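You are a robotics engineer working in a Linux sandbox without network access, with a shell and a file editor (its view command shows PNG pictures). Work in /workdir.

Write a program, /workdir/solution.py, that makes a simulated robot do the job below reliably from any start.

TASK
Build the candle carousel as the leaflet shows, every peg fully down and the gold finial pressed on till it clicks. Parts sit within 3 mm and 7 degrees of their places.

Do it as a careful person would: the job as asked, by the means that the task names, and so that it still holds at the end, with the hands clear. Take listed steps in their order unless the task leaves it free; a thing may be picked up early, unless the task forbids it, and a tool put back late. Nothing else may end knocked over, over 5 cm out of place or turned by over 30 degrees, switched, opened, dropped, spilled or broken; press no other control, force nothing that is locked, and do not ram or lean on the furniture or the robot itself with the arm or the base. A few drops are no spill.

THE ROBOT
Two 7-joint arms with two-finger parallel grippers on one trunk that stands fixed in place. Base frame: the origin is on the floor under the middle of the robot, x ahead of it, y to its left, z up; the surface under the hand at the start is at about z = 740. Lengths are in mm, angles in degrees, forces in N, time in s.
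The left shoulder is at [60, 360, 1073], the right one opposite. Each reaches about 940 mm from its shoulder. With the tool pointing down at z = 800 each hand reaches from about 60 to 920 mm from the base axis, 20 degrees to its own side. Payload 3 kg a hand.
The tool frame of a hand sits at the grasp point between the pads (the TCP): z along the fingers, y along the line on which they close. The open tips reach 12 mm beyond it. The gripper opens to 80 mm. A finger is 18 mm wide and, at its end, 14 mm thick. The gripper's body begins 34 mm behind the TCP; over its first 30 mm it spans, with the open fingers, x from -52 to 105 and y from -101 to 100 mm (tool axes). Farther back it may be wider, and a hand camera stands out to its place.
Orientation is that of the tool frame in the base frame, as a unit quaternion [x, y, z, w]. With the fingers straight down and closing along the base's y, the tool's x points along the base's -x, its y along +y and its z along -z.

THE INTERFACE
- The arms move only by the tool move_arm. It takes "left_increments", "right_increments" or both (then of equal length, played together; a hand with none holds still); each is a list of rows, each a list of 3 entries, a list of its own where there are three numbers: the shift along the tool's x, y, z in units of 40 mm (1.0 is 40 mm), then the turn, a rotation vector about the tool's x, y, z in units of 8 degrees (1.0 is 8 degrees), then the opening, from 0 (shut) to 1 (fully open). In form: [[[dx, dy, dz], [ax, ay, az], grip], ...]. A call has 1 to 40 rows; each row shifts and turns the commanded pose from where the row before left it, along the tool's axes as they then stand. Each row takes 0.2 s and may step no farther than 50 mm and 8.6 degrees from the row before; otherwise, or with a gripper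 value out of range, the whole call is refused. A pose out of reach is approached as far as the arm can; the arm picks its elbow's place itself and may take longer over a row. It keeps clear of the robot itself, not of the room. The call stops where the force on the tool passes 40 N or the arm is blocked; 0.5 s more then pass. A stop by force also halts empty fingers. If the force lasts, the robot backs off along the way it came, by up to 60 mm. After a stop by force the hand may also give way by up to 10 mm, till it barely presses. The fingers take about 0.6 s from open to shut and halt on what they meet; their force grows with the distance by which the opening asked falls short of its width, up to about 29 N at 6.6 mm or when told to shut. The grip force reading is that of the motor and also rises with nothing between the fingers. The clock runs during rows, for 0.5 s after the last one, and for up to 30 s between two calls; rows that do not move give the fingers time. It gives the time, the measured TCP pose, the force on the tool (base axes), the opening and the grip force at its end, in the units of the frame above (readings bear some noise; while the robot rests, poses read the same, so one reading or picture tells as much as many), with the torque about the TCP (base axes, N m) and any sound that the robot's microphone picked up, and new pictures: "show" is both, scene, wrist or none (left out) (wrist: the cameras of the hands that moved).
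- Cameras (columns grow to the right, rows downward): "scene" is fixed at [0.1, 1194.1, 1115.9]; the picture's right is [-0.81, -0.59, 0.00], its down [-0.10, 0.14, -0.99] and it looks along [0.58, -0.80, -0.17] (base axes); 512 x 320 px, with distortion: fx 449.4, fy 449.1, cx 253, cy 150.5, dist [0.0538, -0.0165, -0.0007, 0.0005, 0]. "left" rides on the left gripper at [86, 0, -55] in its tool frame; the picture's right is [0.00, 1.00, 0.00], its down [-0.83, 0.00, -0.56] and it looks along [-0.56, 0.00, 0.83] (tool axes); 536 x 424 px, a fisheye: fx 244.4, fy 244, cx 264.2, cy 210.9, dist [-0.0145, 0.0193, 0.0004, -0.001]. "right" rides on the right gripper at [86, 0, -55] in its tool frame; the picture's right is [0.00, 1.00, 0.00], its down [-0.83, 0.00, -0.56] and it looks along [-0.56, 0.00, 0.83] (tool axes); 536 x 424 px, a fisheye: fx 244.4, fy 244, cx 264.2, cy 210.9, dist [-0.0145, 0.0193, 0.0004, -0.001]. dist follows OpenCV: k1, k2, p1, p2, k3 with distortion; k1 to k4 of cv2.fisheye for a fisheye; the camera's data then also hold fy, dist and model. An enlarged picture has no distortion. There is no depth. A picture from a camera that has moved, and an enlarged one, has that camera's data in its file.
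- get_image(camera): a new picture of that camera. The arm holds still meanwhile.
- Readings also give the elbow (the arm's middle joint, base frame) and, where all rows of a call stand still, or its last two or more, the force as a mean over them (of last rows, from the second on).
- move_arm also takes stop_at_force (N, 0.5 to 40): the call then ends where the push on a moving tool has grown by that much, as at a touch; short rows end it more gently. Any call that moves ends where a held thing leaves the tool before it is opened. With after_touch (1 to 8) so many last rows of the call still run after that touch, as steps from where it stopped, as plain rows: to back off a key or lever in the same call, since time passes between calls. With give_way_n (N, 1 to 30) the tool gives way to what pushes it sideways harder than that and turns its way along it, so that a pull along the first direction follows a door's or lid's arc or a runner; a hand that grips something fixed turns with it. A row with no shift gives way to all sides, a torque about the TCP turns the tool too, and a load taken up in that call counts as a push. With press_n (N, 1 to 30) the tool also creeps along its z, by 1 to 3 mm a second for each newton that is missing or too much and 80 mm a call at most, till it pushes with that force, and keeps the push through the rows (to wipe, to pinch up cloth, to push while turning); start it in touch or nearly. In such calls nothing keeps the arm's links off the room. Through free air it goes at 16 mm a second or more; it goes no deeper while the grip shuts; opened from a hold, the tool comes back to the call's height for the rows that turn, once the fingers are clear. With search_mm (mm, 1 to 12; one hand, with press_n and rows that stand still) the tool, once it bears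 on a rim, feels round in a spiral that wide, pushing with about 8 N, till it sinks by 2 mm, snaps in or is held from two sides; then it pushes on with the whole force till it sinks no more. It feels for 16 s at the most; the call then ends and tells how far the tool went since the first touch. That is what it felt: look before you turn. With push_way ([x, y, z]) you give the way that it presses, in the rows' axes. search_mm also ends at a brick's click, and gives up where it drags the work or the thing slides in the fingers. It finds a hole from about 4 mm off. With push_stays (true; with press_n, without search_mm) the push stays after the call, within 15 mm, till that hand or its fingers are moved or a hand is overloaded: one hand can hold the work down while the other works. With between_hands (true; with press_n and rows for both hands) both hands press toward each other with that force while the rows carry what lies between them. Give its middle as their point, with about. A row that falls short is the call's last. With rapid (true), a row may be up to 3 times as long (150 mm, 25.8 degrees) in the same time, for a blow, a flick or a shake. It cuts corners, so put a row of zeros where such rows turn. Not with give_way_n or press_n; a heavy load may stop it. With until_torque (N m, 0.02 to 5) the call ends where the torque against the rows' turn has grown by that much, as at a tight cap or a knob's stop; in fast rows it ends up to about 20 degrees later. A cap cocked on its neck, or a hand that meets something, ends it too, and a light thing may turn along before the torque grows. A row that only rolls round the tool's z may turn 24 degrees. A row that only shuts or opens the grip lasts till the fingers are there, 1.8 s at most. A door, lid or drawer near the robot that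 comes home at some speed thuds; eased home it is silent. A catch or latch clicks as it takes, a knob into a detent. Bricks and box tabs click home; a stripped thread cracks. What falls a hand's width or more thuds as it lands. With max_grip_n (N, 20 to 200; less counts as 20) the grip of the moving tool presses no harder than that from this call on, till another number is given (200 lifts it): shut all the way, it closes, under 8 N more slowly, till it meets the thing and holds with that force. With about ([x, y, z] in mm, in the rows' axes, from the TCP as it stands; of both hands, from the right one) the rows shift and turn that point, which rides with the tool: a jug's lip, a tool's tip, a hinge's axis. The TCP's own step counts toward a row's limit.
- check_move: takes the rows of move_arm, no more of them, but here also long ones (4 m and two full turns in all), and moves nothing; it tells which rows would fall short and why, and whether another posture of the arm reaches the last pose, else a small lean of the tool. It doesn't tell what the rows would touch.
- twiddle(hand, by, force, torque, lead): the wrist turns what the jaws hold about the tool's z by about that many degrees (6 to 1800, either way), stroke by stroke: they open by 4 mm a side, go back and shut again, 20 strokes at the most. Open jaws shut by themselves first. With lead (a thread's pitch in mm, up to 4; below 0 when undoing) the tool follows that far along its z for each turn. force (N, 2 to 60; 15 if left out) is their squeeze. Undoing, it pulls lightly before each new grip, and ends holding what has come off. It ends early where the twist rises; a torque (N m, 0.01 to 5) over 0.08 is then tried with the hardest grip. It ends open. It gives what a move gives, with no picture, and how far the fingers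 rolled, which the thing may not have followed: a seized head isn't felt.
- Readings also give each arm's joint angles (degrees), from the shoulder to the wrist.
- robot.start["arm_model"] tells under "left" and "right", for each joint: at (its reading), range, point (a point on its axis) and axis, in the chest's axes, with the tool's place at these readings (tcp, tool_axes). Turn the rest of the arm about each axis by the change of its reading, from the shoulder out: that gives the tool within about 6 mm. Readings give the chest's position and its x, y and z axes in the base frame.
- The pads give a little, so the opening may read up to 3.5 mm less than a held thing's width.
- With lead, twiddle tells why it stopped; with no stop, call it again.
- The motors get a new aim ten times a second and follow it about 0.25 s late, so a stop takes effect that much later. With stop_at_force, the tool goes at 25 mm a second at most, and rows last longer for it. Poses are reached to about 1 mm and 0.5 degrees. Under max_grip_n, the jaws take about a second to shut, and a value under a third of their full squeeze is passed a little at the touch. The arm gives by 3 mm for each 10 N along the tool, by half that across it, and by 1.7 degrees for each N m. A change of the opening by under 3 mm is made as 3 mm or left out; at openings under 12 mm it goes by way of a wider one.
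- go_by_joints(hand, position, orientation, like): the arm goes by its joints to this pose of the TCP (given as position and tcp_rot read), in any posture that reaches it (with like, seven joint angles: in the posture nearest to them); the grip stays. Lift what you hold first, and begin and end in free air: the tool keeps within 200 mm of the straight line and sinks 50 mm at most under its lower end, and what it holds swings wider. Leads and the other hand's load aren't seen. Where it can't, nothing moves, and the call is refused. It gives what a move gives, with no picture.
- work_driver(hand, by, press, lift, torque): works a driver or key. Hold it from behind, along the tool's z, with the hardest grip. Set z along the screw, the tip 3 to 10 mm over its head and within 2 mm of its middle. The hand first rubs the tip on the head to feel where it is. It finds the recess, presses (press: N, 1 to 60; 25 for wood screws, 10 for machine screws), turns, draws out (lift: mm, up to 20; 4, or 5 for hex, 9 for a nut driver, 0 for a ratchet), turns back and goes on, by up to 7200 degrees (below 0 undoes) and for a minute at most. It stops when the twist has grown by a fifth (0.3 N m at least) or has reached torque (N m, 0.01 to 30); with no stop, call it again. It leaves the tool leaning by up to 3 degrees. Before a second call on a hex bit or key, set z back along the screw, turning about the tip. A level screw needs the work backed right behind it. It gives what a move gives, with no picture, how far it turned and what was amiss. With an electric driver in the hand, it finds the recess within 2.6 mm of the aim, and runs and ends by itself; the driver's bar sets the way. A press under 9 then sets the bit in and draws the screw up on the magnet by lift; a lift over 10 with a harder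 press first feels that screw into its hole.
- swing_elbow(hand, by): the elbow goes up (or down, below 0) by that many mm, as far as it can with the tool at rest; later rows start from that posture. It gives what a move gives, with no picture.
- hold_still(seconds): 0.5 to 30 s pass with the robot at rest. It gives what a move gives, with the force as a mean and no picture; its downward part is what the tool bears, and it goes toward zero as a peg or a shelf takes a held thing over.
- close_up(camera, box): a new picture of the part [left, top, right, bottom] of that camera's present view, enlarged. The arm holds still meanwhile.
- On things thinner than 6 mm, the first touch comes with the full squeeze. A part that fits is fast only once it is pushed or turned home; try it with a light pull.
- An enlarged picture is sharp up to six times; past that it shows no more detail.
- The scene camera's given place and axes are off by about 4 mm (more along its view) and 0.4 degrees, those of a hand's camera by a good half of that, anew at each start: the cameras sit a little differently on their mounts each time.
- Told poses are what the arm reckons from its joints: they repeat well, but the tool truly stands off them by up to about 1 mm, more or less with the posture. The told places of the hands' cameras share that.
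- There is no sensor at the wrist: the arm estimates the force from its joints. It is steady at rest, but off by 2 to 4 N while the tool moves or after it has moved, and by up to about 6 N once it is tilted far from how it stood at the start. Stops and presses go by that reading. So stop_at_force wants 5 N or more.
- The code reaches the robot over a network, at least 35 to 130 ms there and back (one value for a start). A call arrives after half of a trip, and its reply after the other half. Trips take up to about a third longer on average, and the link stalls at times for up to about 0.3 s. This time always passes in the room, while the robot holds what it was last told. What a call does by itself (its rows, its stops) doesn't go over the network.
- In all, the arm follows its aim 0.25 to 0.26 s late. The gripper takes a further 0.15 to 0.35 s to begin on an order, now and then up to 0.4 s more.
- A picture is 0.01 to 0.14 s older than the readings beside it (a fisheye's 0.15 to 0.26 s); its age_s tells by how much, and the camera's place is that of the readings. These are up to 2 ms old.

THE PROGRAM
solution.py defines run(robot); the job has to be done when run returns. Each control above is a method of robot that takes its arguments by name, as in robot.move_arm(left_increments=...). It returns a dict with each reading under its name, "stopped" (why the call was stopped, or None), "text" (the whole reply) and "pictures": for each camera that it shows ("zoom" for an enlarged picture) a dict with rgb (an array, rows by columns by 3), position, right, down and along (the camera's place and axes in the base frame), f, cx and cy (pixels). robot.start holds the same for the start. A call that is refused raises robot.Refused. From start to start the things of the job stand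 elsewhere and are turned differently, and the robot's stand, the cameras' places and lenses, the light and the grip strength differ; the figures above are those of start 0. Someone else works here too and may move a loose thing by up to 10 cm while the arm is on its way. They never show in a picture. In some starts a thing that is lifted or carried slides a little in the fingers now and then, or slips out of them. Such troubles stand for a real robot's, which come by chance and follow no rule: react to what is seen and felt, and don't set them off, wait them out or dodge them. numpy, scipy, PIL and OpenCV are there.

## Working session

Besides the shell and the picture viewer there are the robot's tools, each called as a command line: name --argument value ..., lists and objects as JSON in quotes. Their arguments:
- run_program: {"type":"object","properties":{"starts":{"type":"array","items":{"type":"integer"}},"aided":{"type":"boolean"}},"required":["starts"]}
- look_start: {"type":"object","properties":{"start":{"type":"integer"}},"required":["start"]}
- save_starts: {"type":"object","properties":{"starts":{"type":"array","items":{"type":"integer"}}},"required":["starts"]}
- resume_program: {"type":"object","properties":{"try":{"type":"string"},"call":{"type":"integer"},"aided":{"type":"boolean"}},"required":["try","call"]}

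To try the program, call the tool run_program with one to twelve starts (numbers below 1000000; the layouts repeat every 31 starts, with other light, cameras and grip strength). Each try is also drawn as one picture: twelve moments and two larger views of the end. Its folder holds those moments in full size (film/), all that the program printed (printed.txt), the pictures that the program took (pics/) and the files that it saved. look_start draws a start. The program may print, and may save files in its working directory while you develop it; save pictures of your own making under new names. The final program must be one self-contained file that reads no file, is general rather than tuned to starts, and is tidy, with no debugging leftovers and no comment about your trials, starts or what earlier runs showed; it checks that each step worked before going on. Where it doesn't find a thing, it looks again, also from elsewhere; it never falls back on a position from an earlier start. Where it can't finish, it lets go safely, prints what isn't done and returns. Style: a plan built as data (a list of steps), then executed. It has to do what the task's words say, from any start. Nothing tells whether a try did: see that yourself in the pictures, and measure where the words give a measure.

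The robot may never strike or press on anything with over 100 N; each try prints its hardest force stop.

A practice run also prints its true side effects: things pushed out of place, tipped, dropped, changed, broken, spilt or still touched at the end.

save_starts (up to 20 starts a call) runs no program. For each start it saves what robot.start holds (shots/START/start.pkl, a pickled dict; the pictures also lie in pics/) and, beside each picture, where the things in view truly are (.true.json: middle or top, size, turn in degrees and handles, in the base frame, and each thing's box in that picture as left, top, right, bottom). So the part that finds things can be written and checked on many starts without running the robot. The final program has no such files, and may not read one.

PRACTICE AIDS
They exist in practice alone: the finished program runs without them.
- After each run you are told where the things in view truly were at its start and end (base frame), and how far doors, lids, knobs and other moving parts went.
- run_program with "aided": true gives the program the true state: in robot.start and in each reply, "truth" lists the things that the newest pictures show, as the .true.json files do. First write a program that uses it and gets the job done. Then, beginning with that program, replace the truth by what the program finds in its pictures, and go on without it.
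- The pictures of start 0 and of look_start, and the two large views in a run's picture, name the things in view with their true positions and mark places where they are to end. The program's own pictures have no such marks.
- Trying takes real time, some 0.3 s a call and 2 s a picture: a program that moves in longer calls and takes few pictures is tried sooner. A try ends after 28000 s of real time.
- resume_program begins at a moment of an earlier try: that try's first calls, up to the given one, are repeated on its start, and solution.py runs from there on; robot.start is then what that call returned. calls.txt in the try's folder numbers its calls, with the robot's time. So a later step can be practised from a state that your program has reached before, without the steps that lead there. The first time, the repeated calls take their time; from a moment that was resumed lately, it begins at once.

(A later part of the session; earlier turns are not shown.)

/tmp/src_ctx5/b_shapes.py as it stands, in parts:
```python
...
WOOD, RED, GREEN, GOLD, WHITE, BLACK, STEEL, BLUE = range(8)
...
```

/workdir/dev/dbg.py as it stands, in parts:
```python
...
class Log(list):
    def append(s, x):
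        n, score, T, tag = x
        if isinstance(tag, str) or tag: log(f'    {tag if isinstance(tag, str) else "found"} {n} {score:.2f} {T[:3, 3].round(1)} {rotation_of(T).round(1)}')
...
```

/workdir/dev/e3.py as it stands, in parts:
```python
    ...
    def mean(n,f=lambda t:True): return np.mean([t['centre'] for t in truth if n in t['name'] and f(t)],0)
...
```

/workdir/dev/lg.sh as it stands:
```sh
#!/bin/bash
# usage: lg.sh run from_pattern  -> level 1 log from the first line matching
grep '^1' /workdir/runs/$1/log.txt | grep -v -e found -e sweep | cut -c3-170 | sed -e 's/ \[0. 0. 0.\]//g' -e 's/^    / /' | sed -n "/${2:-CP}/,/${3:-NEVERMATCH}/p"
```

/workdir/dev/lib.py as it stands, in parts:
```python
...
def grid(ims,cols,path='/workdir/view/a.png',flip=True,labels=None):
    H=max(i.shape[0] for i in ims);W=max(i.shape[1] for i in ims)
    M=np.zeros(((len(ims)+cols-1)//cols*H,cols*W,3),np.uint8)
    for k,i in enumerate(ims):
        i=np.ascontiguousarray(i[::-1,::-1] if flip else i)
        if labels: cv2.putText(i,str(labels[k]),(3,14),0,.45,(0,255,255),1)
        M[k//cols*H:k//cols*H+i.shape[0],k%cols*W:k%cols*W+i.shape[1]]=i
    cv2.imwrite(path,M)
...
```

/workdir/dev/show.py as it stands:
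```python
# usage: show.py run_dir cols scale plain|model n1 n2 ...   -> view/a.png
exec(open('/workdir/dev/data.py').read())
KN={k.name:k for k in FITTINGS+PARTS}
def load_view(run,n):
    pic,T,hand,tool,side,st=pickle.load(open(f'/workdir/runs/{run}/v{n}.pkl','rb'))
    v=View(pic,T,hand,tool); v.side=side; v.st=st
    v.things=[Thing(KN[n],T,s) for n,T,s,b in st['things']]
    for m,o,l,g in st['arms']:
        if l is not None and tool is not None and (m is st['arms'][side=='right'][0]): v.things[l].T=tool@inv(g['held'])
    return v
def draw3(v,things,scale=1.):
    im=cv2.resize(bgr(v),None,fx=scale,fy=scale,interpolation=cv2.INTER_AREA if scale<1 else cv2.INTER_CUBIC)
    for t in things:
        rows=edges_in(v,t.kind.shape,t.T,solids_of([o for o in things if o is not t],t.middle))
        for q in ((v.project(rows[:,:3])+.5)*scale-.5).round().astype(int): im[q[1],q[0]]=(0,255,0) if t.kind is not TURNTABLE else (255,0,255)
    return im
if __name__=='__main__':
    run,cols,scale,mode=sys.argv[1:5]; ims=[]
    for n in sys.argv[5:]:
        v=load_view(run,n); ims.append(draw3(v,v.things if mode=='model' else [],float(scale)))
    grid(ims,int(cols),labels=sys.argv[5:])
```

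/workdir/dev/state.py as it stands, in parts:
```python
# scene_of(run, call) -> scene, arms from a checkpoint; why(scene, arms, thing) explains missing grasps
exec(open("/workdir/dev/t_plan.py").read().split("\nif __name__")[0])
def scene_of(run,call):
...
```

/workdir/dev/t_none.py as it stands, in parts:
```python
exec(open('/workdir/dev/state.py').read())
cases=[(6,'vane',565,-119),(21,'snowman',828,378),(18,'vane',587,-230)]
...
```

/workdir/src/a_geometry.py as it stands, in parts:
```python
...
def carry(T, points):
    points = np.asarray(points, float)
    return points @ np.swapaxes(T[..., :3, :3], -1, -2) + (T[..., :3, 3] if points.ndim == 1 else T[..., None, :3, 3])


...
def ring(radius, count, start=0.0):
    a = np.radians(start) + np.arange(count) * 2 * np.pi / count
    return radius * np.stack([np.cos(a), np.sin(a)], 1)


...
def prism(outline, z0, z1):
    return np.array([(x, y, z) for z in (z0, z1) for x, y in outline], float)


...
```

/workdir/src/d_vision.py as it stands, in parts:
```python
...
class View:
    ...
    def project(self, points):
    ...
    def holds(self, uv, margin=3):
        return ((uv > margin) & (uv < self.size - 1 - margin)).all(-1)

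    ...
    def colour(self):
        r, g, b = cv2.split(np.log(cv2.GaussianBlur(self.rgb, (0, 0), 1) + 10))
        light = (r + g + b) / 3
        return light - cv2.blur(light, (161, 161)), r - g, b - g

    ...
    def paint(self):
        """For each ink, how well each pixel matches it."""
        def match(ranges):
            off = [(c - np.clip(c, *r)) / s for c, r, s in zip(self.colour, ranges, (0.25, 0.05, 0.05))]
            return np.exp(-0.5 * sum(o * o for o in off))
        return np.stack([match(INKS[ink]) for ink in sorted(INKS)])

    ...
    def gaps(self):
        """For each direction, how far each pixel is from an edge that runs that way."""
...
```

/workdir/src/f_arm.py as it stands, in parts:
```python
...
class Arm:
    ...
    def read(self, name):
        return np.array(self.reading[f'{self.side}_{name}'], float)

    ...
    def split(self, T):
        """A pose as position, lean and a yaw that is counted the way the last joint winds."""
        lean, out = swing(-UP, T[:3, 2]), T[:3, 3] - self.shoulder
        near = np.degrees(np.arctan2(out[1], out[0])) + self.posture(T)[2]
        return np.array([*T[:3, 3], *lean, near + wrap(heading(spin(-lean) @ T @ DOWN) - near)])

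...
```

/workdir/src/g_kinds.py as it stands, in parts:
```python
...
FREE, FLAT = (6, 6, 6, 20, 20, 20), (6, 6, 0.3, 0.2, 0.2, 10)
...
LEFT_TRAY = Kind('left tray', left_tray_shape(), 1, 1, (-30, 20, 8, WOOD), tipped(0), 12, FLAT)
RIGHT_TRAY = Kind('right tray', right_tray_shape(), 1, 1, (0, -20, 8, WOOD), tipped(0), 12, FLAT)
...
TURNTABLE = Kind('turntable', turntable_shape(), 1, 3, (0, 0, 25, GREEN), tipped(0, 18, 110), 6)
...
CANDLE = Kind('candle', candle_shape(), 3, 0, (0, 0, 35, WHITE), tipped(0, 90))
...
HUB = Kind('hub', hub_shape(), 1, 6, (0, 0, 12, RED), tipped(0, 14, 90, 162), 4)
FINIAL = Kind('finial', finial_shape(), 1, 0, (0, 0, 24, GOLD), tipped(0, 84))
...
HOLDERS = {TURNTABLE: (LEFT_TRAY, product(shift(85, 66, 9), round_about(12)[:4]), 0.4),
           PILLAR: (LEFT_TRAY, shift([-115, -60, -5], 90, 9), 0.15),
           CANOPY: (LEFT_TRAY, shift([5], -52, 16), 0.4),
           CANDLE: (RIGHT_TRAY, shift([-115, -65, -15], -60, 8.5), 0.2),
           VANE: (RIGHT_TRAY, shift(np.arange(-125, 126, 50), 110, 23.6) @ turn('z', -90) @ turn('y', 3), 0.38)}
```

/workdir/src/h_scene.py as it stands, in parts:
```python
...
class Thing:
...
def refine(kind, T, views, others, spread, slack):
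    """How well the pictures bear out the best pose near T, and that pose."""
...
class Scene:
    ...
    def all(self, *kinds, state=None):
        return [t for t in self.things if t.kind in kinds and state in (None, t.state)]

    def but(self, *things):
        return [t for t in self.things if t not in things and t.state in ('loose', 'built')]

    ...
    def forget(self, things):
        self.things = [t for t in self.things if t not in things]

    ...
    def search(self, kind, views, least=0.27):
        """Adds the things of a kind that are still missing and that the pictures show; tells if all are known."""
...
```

run_program --starts '[32,64,35,37,41,52]'

```text
start 32: the program ran to its end; ended at 909 s after 460 calls; force stops 0; side effects: none; picture: runs/025_start32/film.png
truly, at the start (base frame, mm): carousel plinth middle [683.0, -17.0, 756.0], turned 162.0 degrees; carousel turntable middle [839.0, 332.0, 819.0], turned -92.0 degrees; carousel snowman middle [885.0, 437.0, 770.0], turned 137.0 degrees; carousel snowman middle [583.0, 293.0, 753.0], turned -87.0 degrees; carousel snowman middle [700.0, 471.0, 751.0], turned 170.0 degrees; carousel pillar middle [640.0, 364.0, 801.0], turned -92.0 degrees; carousel pillar middle [695.0, 362.0, 801.0], turned -92.0 degrees; carousel pillar middle [750.0, 360.0, 801.0], turned -92.0 degrees; carousel canopy middle [772.0, 217.0, 760.0], turned -92.0 degrees; vane hub middle [824.0, -396.0, 764.0], turned 34.0 degrees; carousel vane middle [580.0, -220.0, 746.0], turned -110.0 degrees; carousel vane middle [668.0, -252.0, 763.0], turned -92.0 degrees; carousel vane middle [718.0, -254.0, 763.0], turned -92.0 degrees; carousel vane middle [768.0, -256.0, 763.0], turned -92.0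 degrees; carousel vane middle [818.0, -258.0, 763.0], turned -92.0 degrees; carousel vane middle [868.0, -259.0, 763.0], turned -92.0 degrees
truly, at the end (base frame, mm): carousel plinth middle [645.0, -47.0, 756.0], turned 161.0 degrees; carousel turntable middle [645.0, -47.0, 818.0], turned 161.0 degrees; carousel snowman middle [615.0, -52.0, 793.0], turned -154.0 degrees; carousel snowman middle [664.0, -69.0, 793.0], turned 149.0 degrees; carousel snowman middle [655.0, -18.0, 793.0], turned 59.0 degrees; carousel pillar middle [711.0, -33.0, 800.0], turned 30.0 degrees; carousel pillar middle [600.0, 4.0, 800.0], turned -44.0 degrees; carousel pillar middle [623.0, -111.0, 800.0], turned -107.0 degrees; carousel canopy middle [772.0, 217.0, 760.0], turned -92.0 degrees; vane hub middle [824.0, -396.0, 764.0], turned 34.0 degrees; carousel vane middle [580.0, -220.0, 746.0], turned -110.0 degrees; carousel vane middle [668.0, -252.0, 763.0], turned -92.0 degrees; carousel vane middle [718.0, -254.0, 763.0], turned -92.0 degrees; carousel vane middle [768.0, -256.0, 763.0], turned -92.0 degrees; carousel vane middle [818.0, -258.0, 763.0], turned -92.0 degrees; carousel vane middle [868.0, -259.0, 763.0], turned -92.0 degrees
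a candle is not where it was.
there is no way to take a candle.
the fingers missed a candle.
there is no way to take a candle.
a candle is not where it was.
there is no way to take a candle.
there is no way to take a candle.
ments)
    ~~~~~~^^^^^^^^^^^^^^^^^^
  File "solution.py", line 2103, in advance
    if not self.fetch(step, things) and not any(self.fetch(step_of(t), [t], True) for t in scene.beside(things)):
           ~~~~~~~~~~^^^^^^^^^^^^^^
  File "solution.py", line 2262, in f
    if self.troubles >= ABORT or time.time() - T0 > LONGEST_RUN or max([t.layings for t in self.scene.things] + [0]) > 3: raise RuntimeError('dev abort')
                                                                                                                          ^^^^^^^^^^^^^^^^^^^^^^^^^^^^^^^
RuntimeError: dev abort

built 7 real 1382

start 64: the program ran to its end; ended at 1087 s after 596 calls; force stops 0; side effects: none; picture: runs/025_start64/film.png
truly, at the start (base frame, mm): carousel plinth middle [761.0, 140.0, 756.0], turned -179.0 degrees; carousel turntable middle [920.0, 492.0, 807.0], turned -88.0 degrees; carousel snowman middle [588.0, 552.0, 770.0], turned -170.0 degrees; carousel snowman middle [704.0, 402.0, 762.0], turned -100.0 degrees; carousel snowman middle [628.0, 327.0, 778.0], turned 151.0 degrees; carousel pillar middle [630.0, 540.0, 801.0], turned -90.0 degrees; carousel pillar middle [685.0, 540.0, 801.0], turned -90.0 degrees; carousel pillar middle [740.0, 540.0, 801.0], turned -90.0 degrees; carousel canopy middle [767.0, 398.0, 760.0], turned -90.0 degrees; vane hub middle [859.0, -253.0, 764.0], turned -114.0 degrees; carousel vane middle [594.0, -74.0, 763.0], turned -91.0 degrees; carousel vane middle [644.0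, -75.0, 763.0], turned -91.0 degrees; carousel vane middle [644.0, -249.0, 758.0], turned -22.0 degrees; carousel vane middle [717.0, -33.0, 750.0], turned -97.0 degrees; carousel vane middle [794.0, -77.0, 763.0], turned -91.0 degrees; carousel vane middle [844.0, -78.0, 763.0], turned -91.0 degrees
truly, at the end (base frame, mm): carousel plinth middle [635.0, 126.0, 756.0], turned -179.0 degrees; carousel turntable middle [635.0, 126.0, 818.0], turned -179.0 degrees; carousel snowman middle [661.0, 112.0, 793.0], turned 85.0 degrees; carousel snowman middle [610.0, 111.0, 793.0], turned -73.0 degrees; carousel snowman middle [635.0, 156.0, 793.0], turned 166.0 degrees; carousel pillar middle [576.0, 159.0, 800.0], turned -142.0 degrees; carousel pillar middle [636.0, 58.0, 800.0], turned -113.0 degrees; carousel pillar middle [694.0, 161.0, 800.0], turned -80.0 degrees; carousel canopy middle [650.0, 135.0, 844.0], turned -59.0 degrees; vane hub middle [635.0, 126.0, 885.0], turned -1.0 degrees; carousel vane middle [600.0, 68.0, 893.0], turned -121.0 degrees; carousel vane middle [703.0, 125.0, 892.0], turned -1.0 degrees; carousel vane middle [670.0, 185.0, 892.0], turned 59.0 degrees; carousel vane middle [567.0, 127.0, 893.0], turned 179.0 degrees; carousel vane middle [602.0, 186.0, 893.0], turned 119.0 degrees; carousel vane middle [668.0, 67.0, 892.0], turned -61.0 degrees
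The carousel is built.
built 19 real 1677

start 35: the program ran to its end; ended at 1125 s after 624 calls; force stops 0; side effects: none; picture: runs/025_start35/film.png
truly, at the start (base frame, mm): carousel plinth middle [724.0, 51.0, 756.0], turned -81.0 degrees; carousel turntable middle [903.0, 371.0, 810.0], turned -109.0 degrees; carousel snowman middle [588.0, 245.0, 770.0], turned 23.0 degrees; carousel snowman middle [884.0, 153.0, 751.0], turned 0.0 degrees; carousel snowman middle [693.0, 282.0, 759.0], turned 90.0 degrees; carousel pillar middle [630.0, 440.0, 801.0], turned -90.0 degrees; carousel pillar middle [685.0, 440.0, 801.0], turned -90.0 degrees; carousel pillar middle [740.0, 440.0, 801.0], turned -90.0 degrees; carousel canopy middle [768.0, 298.0, 760.0], turned -90.0 degrees; vane hub middle [847.0, -327.0, 764.0], turned 158.0 degrees; carousel vane middle [586.0, -156.0, 754.0], turned -110.0 degrees; carousel vane middle [661.0, -156.0, 763.0], turned -98.0 degrees; carousel vane middle [711.0, -164.0, 763.0], turned -98.0 degrees; carousel vane middle [760.0, -171.0, 763.0], turned -98.0 degrees; carousel vane middle [810.0, -178.0, 763.0], turned -98.0 degrees; carousel vane middle [859.0, -185.0, 763.0], turned -98.0 degrees
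truly, at the end (base frame, mm): carousel plinth middle [639.0, 72.0, 756.0], turned -81.0 degrees; carousel turntable middle [639.0, 72.0, 818.0], turned 158.0 degrees; carousel snowman middle [657.0, 48.0, 793.0], turned 144.0 degrees; carousel snowman middle [609.0, 67.0, 793.0], turned 28.0 degrees; carousel snowman middle [650.0, 99.0, 793.0], turned 29.0 degrees; carousel pillar middle [596.0, 125.0, 800.0], turned -85.0 degrees; carousel pillar middle [614.0, 8.0, 800.0], turned -55.0 degrees; carousel pillar middle [706.0, 82.0, 800.0], turned -153.0 degrees; carousel canopy middle [656.0, 74.0, 844.0], turned -81.0 degrees; vane hub middle [639.0, 72.0, 885.0], turned -141.0 degrees; carousel vane middle [585.0, 29.0, 893.0], turned -141.0 degrees; carousel vane middle [702.0, 46.0, 892.0], turned -21.0 degrees; carousel vane middle [575.0, 97.0, 893.0], turned 159.0 degrees; carousel vane middle [628.0, 139.0, 892.0], turned 99.0 degrees; carousel vane middle [649.0, 4.0, 893.0], turned -81.0 degrees; carousel vane middle [692.0, 114.0, 892.0], turned 38.0 degrees
there is no way to take a snowman.
The carousel is built.
built 19 real 1715

start 37: the program ran to its end; ended at 1407 s after 754 calls; force stops 0; side effects: none; picture: runs/025_start37/film.png
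truly, at the start (base frame, mm): carousel plinth middle [690.0, 68.0, 756.0], turned -82.0 degrees; carousel turntable middle [794.0, 419.0, 818.0], turned 3.0 degrees; carousel snowman middle [496.0, 261.0, 778.0], turned -163.0 degrees; carousel snowman middle [692.0, 457.0, 778.0], turned -165.0 degrees; carousel snowman middle [487.0, 445.0, 770.0], turned -46.0 degrees; carousel pillar middle [530.0, 440.0, 801.0], turned -90.0 degrees; carousel pillar middle [585.0, 440.0, 801.0], turned -90.0 degrees; carousel pillar middle [640.0, 440.0, 801.0], turned -90.0 degrees; carousel canopy middle [667.0, 298.0, 760.0], turned -90.0 degrees; vane hub middle [740.0, -333.0, 764.0], turned -67.0 degrees; carousel vane middle [521.0, -402.0, 750.0], turned -110.0 degrees; carousel vane middle [482.0, -204.0, 749.0], turned 164.0 degrees; carousel vane middle [568.0, -123.0, 753.0], turned 88.0 degrees; carousel vane middle [643.0, -185.0, 763.0], turned -84.0 degrees; carousel vane middle [692.0, -179.0, 763.0], turned -84.0 degrees; carousel vane middle [742.0, -174.0, 763.0], turned -84.0 degrees
truly, at the end (base frame, mm): carousel plinth middle [620.0, 92.0, 756.0], turned -83.0 degrees; carousel turntable middle [621.0, 93.0, 818.0], turned -83.0 degrees; carousel snowman middle [591.0, 89.0, 793.0], turned 55.0 degrees; carousel snowman middle [633.0, 120.0, 793.0], turned -178.0 degrees; carousel snowman middle [639.0, 68.0, 793.0], turned 170.0 degrees; carousel pillar middle [594.0, 30.0, 800.0], turned 167.0 degrees; carousel pillar middle [580.0, 147.0, 800.0], turned -80.0 degrees; carousel pillar middle [688.0, 101.0, 800.0], turned -128.0 degrees; carousel canopy middle [637.0, 95.0, 844.0], turned -83.0 degrees; vane hub middle [621.0, 92.0, 885.0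], turned -143.0 degrees; carousel vane middle [566.0, 51.0, 892.0], turned -143.0 degrees; carousel vane middle [629.0, 24.0, 891.0], turned -83.0 degrees; carousel vane middle [683.0, 65.0, 892.0], turned -23.0 degrees; carousel vane middle [558.0, 119.0, 893.0], turned 157.0 degrees; carousel vane middle [612.0, 160.0, 893.0], turned 97.0 degrees; carousel vane middle [675.0, 133.0, 893.0], turned 37.0 degrees
the finial has shifted in the fingers.
the left hand did not get to its place.
a vane is not where it was.
the fingers missed a vane.
The carousel is built.
built 19 real 2137

start 41: the program ran to its end; ended at 1293 s after 712 calls; force stops 0; side effects: none; picture: runs/025_start41/film.png
truly, at the start (base frame, mm): carousel plinth middle [632.0, 19.0, 756.0], turned 138.0 degrees; carousel turntable middle [757.0, 457.0, 807.0], turned -178.0 degrees; carousel snowman middle [773.0, 275.0, 778.0], turned 24.0 degrees; carousel snowman middle [562.0, 269.0, 778.0], turned 109.0 degrees; carousel snowman middle [791.0, 227.0, 778.0], turned 93.0 degrees; carousel pillar middle [530.0, 390.0, 801.0], turned -90.0 degrees; carousel pillar middle [585.0, 390.0, 801.0], turned -90.0 degrees; carousel pillar middle [640.0, 390.0, 801.0], turned -90.0 degrees; carousel canopy middle [667.0, 248.0, 760.0], turned -90.0 degrees; vane hub middle [767.0, -391.0, 764.0], turned 116.0 degrees; carousel vane middle [507.0, -261.0, 763.0], turned -81.0 degrees; carousel vane middle [556.0, -254.0, 763.0], turned -81.0 degrees; carousel vane middle [522.0, -453.0, 750.0], turned 166.0 degrees; carousel vane middle [618.0, -190.0, 750.0], turned 90.0 degrees; carousel vane middle [705.0, -232.0, 763.0], turned -81.0 degrees; carousel vane middle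 [754.0, -224.0, 763.0], turned -81.0 degrees
truly, at the end (base frame, mm): carousel plinth middle [633.0, 19.0, 756.0], turned 138.0 degrees; carousel turntable middle [633.0, 19.0, 818.0], turned 18.0 degrees; carousel snowman middle [604.0, 25.0, 793.0], turned 140.0 degrees; carousel snowman middle [643.0, -9.0, 793.0], turned 118.0 degrees; carousel snowman middle [653.0, 42.0, 793.0], turned -89.0 degrees; carousel pillar middle [587.0, -31.0, 800.0], turned 166.0 degrees; carousel pillar middle [612.0, 84.0, 800.0], turned -88.0 degrees; carousel pillar middle [699.0, 5.0, 800.0], turned -90.0 degrees; carousel canopy middle [650.0, 16.0, 844.0], turned -102.0 degrees; vane hub middle [633.0, 20.0, 885.0], turned 18.0 degrees; carousel vane middle [683.0, -26.0, 893.0], turned -42.0 degrees; carousel vane middle [698.0, 41.0, 892.0], turned 18.0 degrees; carousel vane middle [619.0, -47.0, 893.0], turned -102.0 degrees; carousel vane middle [582.0, 65.0, 892.0], turned 138.0 degrees; carousel vane middle [647.0, 86.0, 892.0], turned 78.0 degrees; carousel vane middle [568.0, -2.0, 892.0], turned -162.0 degrees
the vane did not go in.
The carousel is built.
built 19 real 2006

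start 52: the program ran to its end; ended at 1116 s after 664 calls; force stops 0; side effects: cc vane0 is still touched; picture: runs/025_start52/film.png
truly, at the start (base frame, mm): carousel plinth middle [782.0, -10.0, 756.0], turned -51.0 degrees; carousel turntable middle [940.0, 413.0, 810.0], turned -157.0 degrees; carousel snowman middle [826.0, 381.0, 759.0], turned -178.0 degrees; carousel snowman middle [651.0, 225.0, 778.0], turned 59.0 degrees; carousel snowman middle [847.0, 368.0, 778.0], turned 35.0 degrees; carousel pillar middle [687.0, 376.0, 801.0], turned -92.0 degrees; carousel pillar middle [742.0, 374.0, 801.0], turned -92.0 degrees; carousel pillar middle [796.0, 372.0, 801.0], turned -92.0 degrees; carousel canopy middle [819.0, 229.0, 760.0], turned -92.0 degrees; vane hub middle [906.0, -361.0, 764.0], turned 165.0 degrees; carousel vane middle [636.0, -291.0, 753.0], turned -126.0 degrees; carousel vane middle [720.0, -249.0, 762.0], turned -90.0 degrees; carousel vane middle [681.0, -441.0, 750.0], turned -147.0 degrees; carousel vane middle [771.0, -452.0, 750.0], turned -86.0 degrees; carousel vane middle [870.0, -249.0, 763.0], turned -90.0 degrees; carousel vane middle [920.0, -249.0, 763.0], turned -90.0 degrees
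truly, at the end (base frame, mm): carousel plinth middle [686.0, 0.0, 756.0], turned -50.0 degrees; carousel turntable middle [686.0, 0.0, 818.0], turned 71.0 degrees; carousel snowman middle [714.0, -9.0, 793.0], turned -110.0 degrees; carousel snowman middle [664.0, -20.0, 793.0], turned -148.0 degrees; carousel snowman middle [680.0, 30.0, 793.0], turned 13.0 degrees; carousel pillar middle [698.0, -67.0, 800.0], turned 13.0 degrees; carousel pillar middle [623.0, 24.0, 800.0], turned -122.0 degrees; carousel pillar middle [738.0, 44.0, 800.0], turned -60.0 degrees; carousel canopy middle [700.0, 11.0, 844.0], turned -50.0 degrees; vane hub middle [686.0, 1.0, 886.0], turned -51.0 degrees; carousel vane middle [667.0, -176.0, 997.0], turned 24.0 degrees; carousel vane middle [643.0, 54.0, 890.0], turned 129.0 degrees; carousel vane middle [728.0, -53.0, 895.0], turned -51.0 degrees; carousel vane middle [618.0, -10.0, 889.0], turned -171.0 degrees; carousel vane middle [870.0, -249.0, 762.0], turned -90.0 degrees; carousel vane middle [920.0, -249.0, 762.0], turned -90.0 degrees
a hub is not where it was.
the left hand did not get hold of the vane.
the left hand did not get hold of the vane.
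the left hand did not get hold of the vane.
the left hand did not get hold of the vane.
the left hand did not get hold of the vane.
the left hand did not get hold of the vane.
^^^^^^^^^
  File "solution.py", line 2122, in attempt
    action(self, *arguments)
    ~~~~~~^^^^^^^^^^^^^^^^^^
  File "solution.py", line 2114, in advance
    return self.hand_over(arm, *way)
           ~~~~~~~~~~~~~~^^^^^^^^^^^
  File "solution.py", line 2262, in f
    if self.troubles >= ABORT or time.time() - T0 > LONGEST_RUN or max([t.layings for t in self.scene.things] + [0]) > 3: raise RuntimeError('dev abort')
                                                                                                                          ^^^^^^^^^^^^^^^^^^^^^^^^^^^^^^^
RuntimeError: dev abort

built 16 real 1731
```

```bash
cd /workdir; grep -h "found\|correct" runs/025_start32/log.txt | head -40 | cut -c1-120; dev/lg.sh 025_start32 "fetch \['candle'\]" | head -90
```

```text
1     found leaflet 0.36 [929.3  24.  738.8] [0.7 0.  0.1]
1     found left tray 0.38 [752.2 270.2 740. ] [-0.1  0.3 -2.1]
1     found right tray 0.29 [ 737.7 -316.7  740.8] [ 0.5  0.3 -2.5]
1     found plinth 0.45 [681.9 -18.7 739.1] [-0.  -0.1 11.3]
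1     correct right tray 0.39 [ 738.9 -316.3  741.4] [ 0.5  0.5 -2.5]
1     found hub 0.72 [ 821.  -396.8  747.5] [ 0.1  1.1 33.4]
1     found candle 0.38 [ 933.  -118.6  756.3] [ 69.5  73.8 -67.2]
1     found candle 0.35 [ 915.1 -182.8  769.6] [-18.3  61.  -32.9]
1     found candle 0.34 [931.7 -59.1 745. ] [ 64.2  61.2 -75.3]
1     found vane 0.66 [ 767.9 -207.1  766. ] [  2.7   3.4 -91.9]
1     found vane 0.66 [ 669.4 -203.   766.6] [  2.5   3.3 -92.6]
1     found vane 0.64 [ 718.3 -205.   766.2] [  2.7   3.4 -92.1]
1     found vane 0.61 [ 817.6 -209.3  765.3] [  2.5   3.3 -92.3]
1     found vane 0.56 [ 867.8 -211.4  764.9] [  2.6   3.2 -92. ]
1     found vane 0.64 [ 596.1 -174.1  750.8] [ -17.7   33.  -105.4]
1     correct left tray 0.43 [753.  270.4 740.4] [ 0.3  0.3 -1.9]
1     found turntable 0.65 [839.9 332.7 748.8] [ 0.2  0.1 -2.1]
1     found pillar 0.51 [750.3 360.6 749.6] [ 0.1  0.3 -0.5]
1     found pillar 0.37 [640.7 364.2 750.2] [ 0.2  0.4 -3.9]
1     found pillar 0.35 [695.3 362.4 750.1] [0.1 0.5 3.7]
1     found canopy 0.70 [756.4 218.9 755.8] [ 0.2  0.3 -2. ]
1     found snowman 0.56 [885.7 438.3 740.8] [ 0.4 -1.   5.5]
1     found snowman 0.51 [614.6 290.8 758.7] [ 139.4   -7.4 -113.6]
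1     found snowman 0.50 [698.8 441.  753.4] [-72.8  69.3  61.1]
1     correct plinth 0.70 [681.9 -17.9 739.4] [-0.1  0.2 11.2]
1     found finial 0.29 [714.4  54.  754.5] [ -9.6 -13.5   3. ]
1     found candle 0.39 [929.5  66.9 750.9] [ 65.7  69.9 -78. ]
1     found candle 0.45 [ 931.6 -184.9  745.1] [-72.2  53.3  64.7]
1     found vane 0.28 [ 838.9 -336.9  757.4] [-32.9 -38.1  80.9]
CP 236 fetch ['candle']  real 739
 review candle 0.30 [ 921.5 -179.1  768.2] [-25.7  57.8 -47. ]
 again candle 0.33 [ 985.1 -180.6  783.5] [ 134.5   -5.5 -116.8]
 TROUBLE a candle is not where it was 0.00
CP 243 look_for   real 763
CP 243 scan   real 763
CP 257 fetch ['candle']  real 803
 review candle 0.36 [ 930.8 -117.5  759.5] [ 70.4  74.3 -62. ]
 again candle 0.47 [ 932.6 -126.6  747.9] [ 48.9  95.3 -94.9]
 review candle 0.37 [ 931.9 -126.2  748.6] [  41.2  102.  -103. ]
 again candle 0.47 [ 930.4 -169.8  746.4] [-55.   88.   84.5]
 review candle 0.35 [932.8 -60.6 748.8] [ 67.3  71.1 -77.5]
 again candle 0.38 [923.2 -59.  753.2] [ 27.1 114.8 -93.4]
 review candle 0.37 [924.7 -62.4 753.1] [  15.2  121.9 -106.4]
 again candle 0.43 [925.3 -59.1 752.6] [ 26.1 116.3 -97.5]
 review candle 0.47 [931.8  68.3 751.6] [ 68.8  65.  -78.5]
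 review candle 0.45 [933.4  69.3 750. ] [ 73.2  50.9 -73.9]
 again candle 0.50 [943.7  12.8 744.9] [-76.6  42.8  97.7]
CP 285 fetch ['vane']  real 909
 review vane 0.73 [ 870.  -210.6  764. ] [  2.6   3.4 -92.2]
 review vane 0.76 [ 869.9 -210.7  763.9] [  2.2   4.2 -91.9]
 TROUBLE there is no way to take a candle 0.00
CP 296 fetch ['candle']  real 939
 review candle 0.39 [ 934.8 -168.4  745.2] [-43.5  94.8 112.3]
 again candle 0.52 [ 931.1 -167.5  745.6] [-54.   88.5  87. ]
 review candle 0.47 [ 931.6 -166.1  745.2] [-38.2 100.5 112. ]
 review candle 0.34 [925.8 -60.9 751.2] [  -0.3  128.6 -116.6]
 again candle 0.38 [929.3 -58.  748.3] [ 38.6 105.3 -97.8]
 review candle 0.30 [930.3 -60.2 747. ] [  22.5  116.  -113.6]
 again candle 0.38 [933.5 -82.6 744. ] [  67.2   51.3 -123.5]
CP 313 take  right candle at [ 919. -104.  755.] tilt 35 twist 0 w13 firm True [-7.41  0.   51.41] real 990
 TROUBLE the fingers missed a candle 0.00
CP 320 fetch ['candle']  real 1007
 review candle 0.25 [928.2 -78.9 743.7] [  44.8   65.1 -122.2]
 again candle 0.47 [ 937.8 -127.3  747.2] [-10.7 -10.3   6.6]
 review candle 0.44 [ 934.5 -116.5  745.9] [ 2.  -7.7 -5. ]
 again candle 0.47 [934.  -87.9 753. ] [ 78.9  37.5 -43.1]
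 review candle 0.37 [ 930.4 -168.2  749.5] [-18.  117.1 116.7]
 again candle 0.50 [928.9 -89.6 752.2] [ 53.1  91.9 -89. ]
 review candle 0.47 [926.8 -89.4 753.7] [ 50.6  98.4 -79.8]
 review candle 0.53 [935.5  15.1 745.4] [-70.1  46.1  92.6]
 review candle 0.50 [935.   16.4 745.3] [-70.9  43.7  89.5]
 TROUBLE there is no way to take a candle 0.00
CP 351 fetch ['candle']  real 1094
 review candle 0.46 [926.5 -87.4 754.1] [ 48.8  99.8 -81.5]
 review candle 0.54 [927.1 -87.3 753.6] [ 51.2  94.6 -88. ]
 review candle 0.10 [933.9 -88.3 753.6] [ 91.1  14.  -20.5]
 again candle 0.35 [929.5 -69.5 749.2] [ 77.3  62.1 -53.8]
 TROUBLE a candle is not where it was 0.00
CP 366 look_for   real 1134
CP 366 scan   real 1134
CP 380 fetch ['candle']  real 1178
 review candle 0.43 [926.  -86.4 752. ] [ 44.2 102.  -91.6]
 again candle 0.51 [933.  -86.3 744.9] [  52.1   84.7 -111.5]
 review candle 0.36 [931.7 -83.4 746.5] [  35.   104.2 -123.7]
 again candle 0.42 [933.2 -76.6 744.8] [  59.3   73.2 -105.1]
 review candle 0.47 [932.4  17.  747.8] [-69.8  49.2  92.3]
 review candle 0.47 [928.7  13.8 750.7] [-64.3  67.1  95.8]
 review candle 0.41 [ 931.8 -184.4  745. ] [-64.   68.4  89. ]
 again candle 0.52 [ 933.3 -184.3  746.6] [-62.8  75.6  80.3]
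 review candle 0.47 [ 934.5 -184.9  745.5] [-63.2  72.3  83.4]
CP 411 fetch ['vane']  real 1276
 review vane 0.78 [ 869.  -211.4  765.5] [  4.5   4.2 -90.9]
 review vane 0.76 [ 869.6 -210.7  764.6] [  4.5   4.1 -91. ]
 TROUBLE there is no way to take a candle 0.00
CP 420 fetch ['candle']  real 1293
 review candle 0.37 [932.2 -72.1 746. ] [  42.2   97.8 -119.1]
 again candle 0.45 [932.6 -85.4 745.1] [  56.2   80.9 -101.9]
 review candle 0.38 [933.  -84.5 745.2] [  43.9   94.5 -121.3]
 again candle 0.47 [933.1 -76.2 744.9] [ 62.   70.3 -98.1]
 review candle 0.46 [929.8  13.3 749.8] [-62.8  68.6 102. ]
 review candle 0.47 [929.2  14.6 750.4] [-56.3  79.3 111.3]
 review candle 0.46 [ 933.1 -184.6  746.8] [-59.6  80.6  83.3]
 review candle 0.42 [ 931.5 -185.2  748.2] [-56.9  87.6  78.8]
 again candle 0.45 [ 931.7 -126.4  746.1] [  49.3   92.7 -100.7]
CP 451 fetch ['vane']  real 1369
 review vane 0.78 [ 869.9 -210.7  764. ] [  3.7   4.  -91.3]
 review vane 0.76 [ 870.4 -210.7  763.3] [  2.9   3.3 -91.9]
 TROUBLE there is no way to take a candle 0.00
CP 460 fetch ['candle']  real 1382
Traceback (most recent call last):
```

View /workdir/runs/025_start32/film.png

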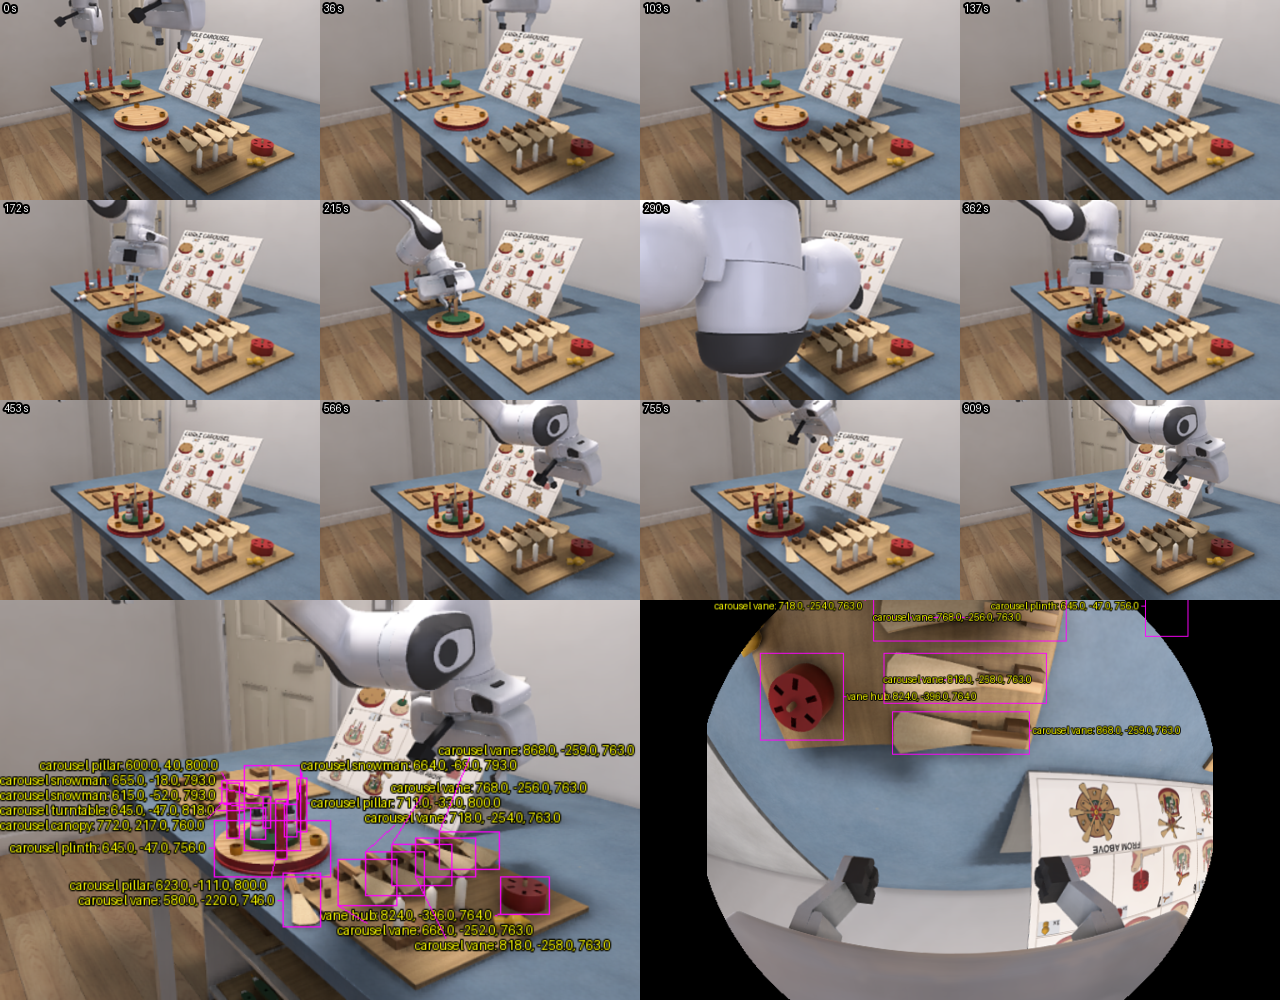

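```bash
cd /workdir; ls runs/025_start32/v*s.pkl | head; cat > /tmp/t.py <<'EOF'
exec(open('/workdir/dev/state.py').read().replace('exec(open("/workdir/dev/t_plan.py")','exec(open("/workdir/dev/show.py").read().split("\\nif __name")[0]);exec(open("/workdir/dev/t_plan.py")'))
import glob,re
run='025_start32'
ns=sorted(int(re.search(r'v(\d+)s',f).group(1)) for f in glob.glob(f'runs/{run}/v*s.pkl'))[:2]
views=[load_view(run,f'{n}s') for n in ns]
sc,arms=scene_of(run,236)
tray=sc.all(RIGHT_TRAY)[0]
sc.forget(sc.all(CANDLE,FINIAL))
for h in HOLDERS[CANDLE][1]:
    s,T=refine(CANDLE,tray.T@h,views,sc.but(),1.5,FLAT); print(s,T[:3,3],(tray.T@h)[:3,3])
ims=[]
for v in views:
    ims.append(draw3(v,sc.but()+[Thing(CANDLE,tray.T@h) for h in HOLDERS[CANDLE][1]],.8))
for v in views[:1]:
    ims.append(cv2.resize(np.uint8(255*np.dstack([v.paint[WHITE],v.paint[GOLD],v.paint[WOOD]])),None,fx=.8,fy=.8))
    for name,p in (('candle',carry(tray.T,(-65,-60,50))),('tray',carry(tray.T,(0,-10,8))),('table',carry(tray.T,(0,-170,0)))):
        u=v.project(p).astype(int); print(name,[c[u[1]-2:u[1]+3,u[0]-2:u[0]+3].mean().round(2) for c in v.colour])
    ims.append(cv2.resize(np.uint8(255*np.dstack([v.gaps.min(0)<.5]*3)),None,fx=.8,fy=.8,interpolation=cv2.INTER_AREA))
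grid(ims,2)
EOF
timeout 300 python3 /tmp/t.py
```

```text
runs/025_start32/v19s.pkl
runs/025_start32/v250s.pkl
runs/025_start32/v257s.pkl
runs/025_start32/v26s.pkl
runs/025_start32/v35s.pkl
runs/025_start32/v373s.pkl
runs/025_start32/v380s.pkl
runs/025_start32/v42s.pkl
runs/025_start32/v48s.pkl
0.3903947316852284 [ 621.74 -369.29  750.38] [ 621.42 -371.28  750.29]
0.39348903004354435 [ 671.64 -374.19  749.82] [ 671.37 -373.49  749.88]
0.3712595958286762 [ 721.57 -375.7   749.62] [ 721.32 -375.69  749.48]
candle [np.float32(0.36), np.float32(0.12), np.float32(-0.1)]
tray [np.float32(0.01), np.float32(0.29), np.float32(-0.33)]
table [np.float32(0.07), np.float32(-0.03), np.float32(0.09)]
```

View /workdir/view/a.png

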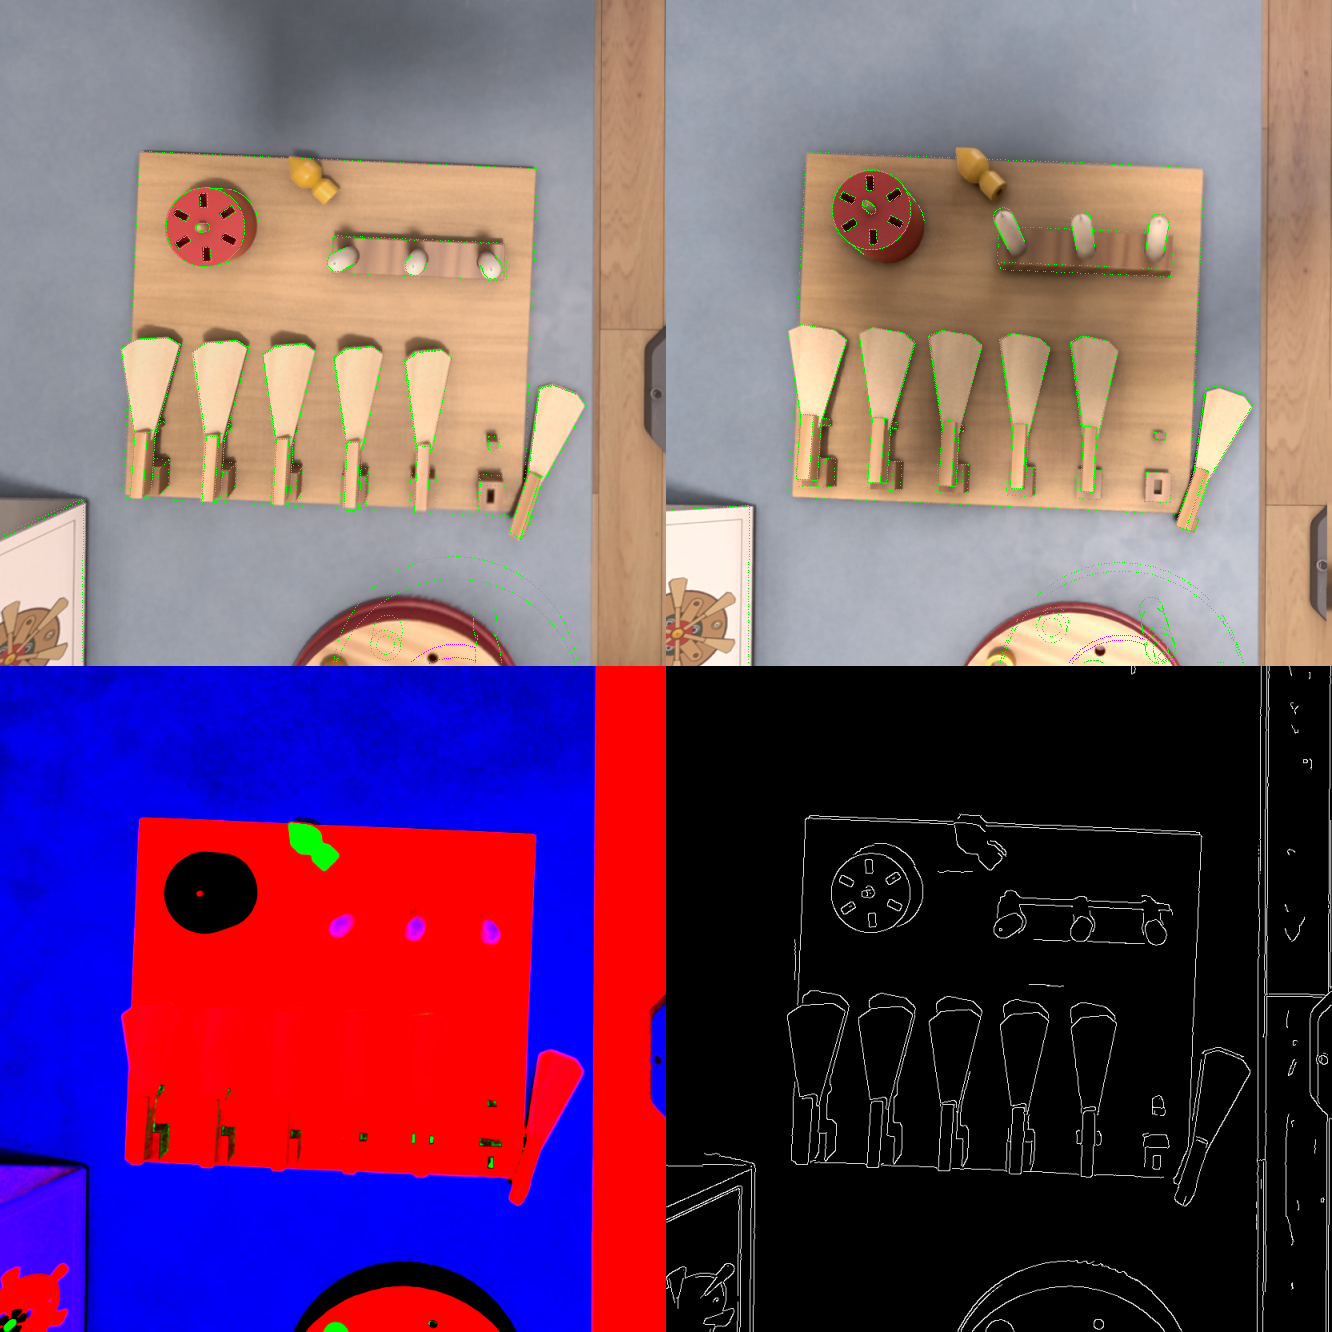

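```bash
cd /workdir; cat > /tmp/t.py <<'EOF'
exec(open('/workdir/dev/state.py').read().replace('exec(open("/workdir/dev/t_plan.py")','exec(open("/workdir/dev/show.py").read().split("\\nif __name")[0]);exec(open("/workdir/dev/t_plan.py")'))
import glob,re
for run in sorted(os.listdir('runs')):
    if run[:3] not in ('019','022','023','024','025'): continue
    ns=sorted(int(re.search(r'v(\d+)s',f).group(1)) for f in glob.glob(f'runs/{run}/v*s.pkl'))[:4]
    cps=sorted(int(re.search(r'cp(\d+)',f).group(1)) for f in glob.glob(f'runs/{run}/cp*.pkl'))
    try: sc,arms=scene_of(run,cps[0])
    except Exception as e: print(run,e); continue
    line=f'{run} area {sc.table.sum()/1e6:.2f} '
    for n,kind in ((ns[0],RIGHT_TRAY),(ns[2],LEFT_TRAY)):
        v=load_view(run,f'{n}s'); tray=sc.all(kind)[0]; sg=-1 if kind is RIGHT_TRAY else 1
        def med(pts):
            u=v.project(pts).astype(int); u=u[v.holds(u)]; return np.array([np.median(c[u[:,1],u[:,0]]) for c in v.colour[1:]]), np.median(v.rgb[u[:,1],u[:,0]].mean(1))
        g=np.mgrid[-140:140:5,-120:120:5,8:9].reshape(3,-1).T; w=med(carry(tray.T,g))
        g=np.mgrid[-140:140:5,150:200:5,0:1].reshape(3,-1).T*(1,sg,1); t=med(carry(tray.T,g))
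        line+=f'| wood {w[0]} {w[1]:.0f} table {t[0]} {t[1]:.0f}'
        if kind is LEFT_TRAY:
            tt=sc.all(TURNTABLE)[0]; line+=f' green {med(carry(tt.T,prism(ring(40,30),25,25)))[0]}'
        else:
            tt=sc.all(HUB)[0]; line+=f' red {med(carry(tt.T,prism(ring(9,30),24,24)))[0]}'
            cs=[c for c in sc.all(CANDLE) if c.T[2,2]>.99]
            if cs: line+=f' white {med(np.vstack([carry(c.T,prism(ring(2,6),55,55)) for c in cs]))[0]}'
    print(line)
EOF
timeout 300 python3 /tmp/t.py
```

```text
019_start10 area 0.98 | wood [ 0.17 -0.23] 169 table [-0.15  0.16] 114 red [1.03 0.07] white [ 0.02 -0.05]| wood [ 0.18 -0.27] 159 table [-0.13  0.12] 115 green [-0.37 -0.3 ]
019_start11 area 0.84 | wood [ 0.18 -0.28] 144 table [-0.15  0.12] 98 red [1.07 0.03] white [ 0.03 -0.09]| wood [ 0.23 -0.27] 149 table [-0.08  0.11] 75 green [-0.44 -0.29]
019_start3 area 0.85 | wood [ 0.17 -0.26] 183 table [-0.15  0.14] 141 red [1.05 0.04] white [ 0.   -0.01]| wood [ 0.19 -0.26] 140 table [-0.13  0.14] 76 green [-0.39 -0.23]
022_start16 area 1.03 | wood [ 0.19 -0.27] 170 table [-0.11  0.11] 153 red [0.85 0.02] white [ 0.02 -0.05]| wood [ 0.18 -0.27] 140 table [-0.13  0.12] 134 green [-0.32 -0.22]
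022_start25 area 0.91 | wood [ 0.15 -0.22] 150 table [-0.17  0.16] 119 red [0.95 0.08] white [ 0.02 -0.04]| wood [ 0.16 -0.23] 159 table [-0.17  0.16] 100 green [-0.55 -0.27]
022_start3 area 0.85 | wood [ 0.17 -0.26] 171 table [-0.15  0.14] 132 red [1.04 0.04] white [ 0.01 -0.05]| wood [ 0.19 -0.26] 141 table [-0.13  0.14] 74 green [-0.39 -0.23]
023_start0 area 0.85 | wood [ 0.18 -0.26] 163 table [-0.15  0.15] 120 red [1.08 0.05] white [ 0.02 -0.05]| wood [ 0.15 -0.28] 145 table [-0.17  0.13] 71 green [-0.55 -0.29]
023_start28 area 0.81 | wood [ 0.15 -0.23] 212 table [-0.16  0.16] 156 red [1.12 0.07] white [ 0. -0.]| wood [ 0.14 -0.24] 170 table [-0.18  0.16] 78 green [-0.59 -0.27]
023_start3 area 0.85 | wood [ 0.17 -0.26] 171 table [-0.15  0.14] 131 red [1.04 0.05] white [ 0.01 -0.05]| wood [ 0.19 -0.26] 141 table [-0.13  0.14] 75 green [-0.38 -0.23]
024_start33 area 0.85 | wood [ 0.16 -0.27] 156 table [-0.17  0.13] 120 red [1.07 0.04] white [ 0.02 -0.08]| wood [ 0.25 -0.31] 131 table [-0.07  0.09] 73 green [-0.55 -0.37]
024_start42 area 0.86 | wood [ 0.17 -0.25] 148 table [-0.16  0.15] 103 red [1.07 0.06] white [ 0.03 -0.06]| wood [ 0.18 -0.28] 154 table [-0.14  0.11] 79 green [-0.49 -0.3 ]
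024_start54 area 0.86 | wood [ 0.15 -0.21] 159 table [-0.18  0.19] 109 red [1.17 0.1 ] white [ 0.01 -0.02]| wood [ 0.16 -0.24] 159 table [-0.16  0.14] 86 green [-0.39 -0.22]
025_start32 area 0.71 | wood [ 0.29 -0.31] 154 table [-0.03  0.09] 108 red [ 1.14 -0.01]| wood [ 0.2  -0.29] 159 table [-0.1  0.1] 76 green [-0.4  -0.28]
025_start35 area 0.85 | wood [ 0.18 -0.26] 165 table [-0.14  0.13] 122 red [1.06 0.03] white [ 0.03 -0.07]| wood [ 0.19 -0.27] 147 table [-0.13  0.13] 76 green [-0.53 -0.29]
025_start37 area 0.98 | wood [ 0.14 -0.22] 156 table [-0.18  0.17] 117 red [0.96 0.08] white [ 0.   -0.04]| wood [ 0.18 -0.26] 154 table [-0.13  0.13] 124 green [-0.36 -0.22]
025_start41 area 0.96 | wood [ 0.17 -0.23] 180 table [-0.14  0.17] 128 red [1.02 0.08] white [ 0.01 -0.02]| wood [ 0.19 -0.26] 156 table [-0.12  0.13] 113 green [-0.36 -0.3 ]
025_start52 area 0.93 | wood [ 0.11 -0.22] 141 table [-0.21  0.18] 101 red [1.01 0.09] white [-0.03 -0.03]| wood [ 0.19 -0.27] 161 table [-0.13  0.13] 70 green [-0.54 -0.29]
025_start64 area 0.85 | wood [ 0.16 -0.21] 125 table [-0.15  0.18] 96 red [1.06 0.1 ] white [ 0.03 -0.03]| wood [ 0.2  -0.26] 142 table [-0.13  0.14] 78 green [-0.61 -0.31]
```

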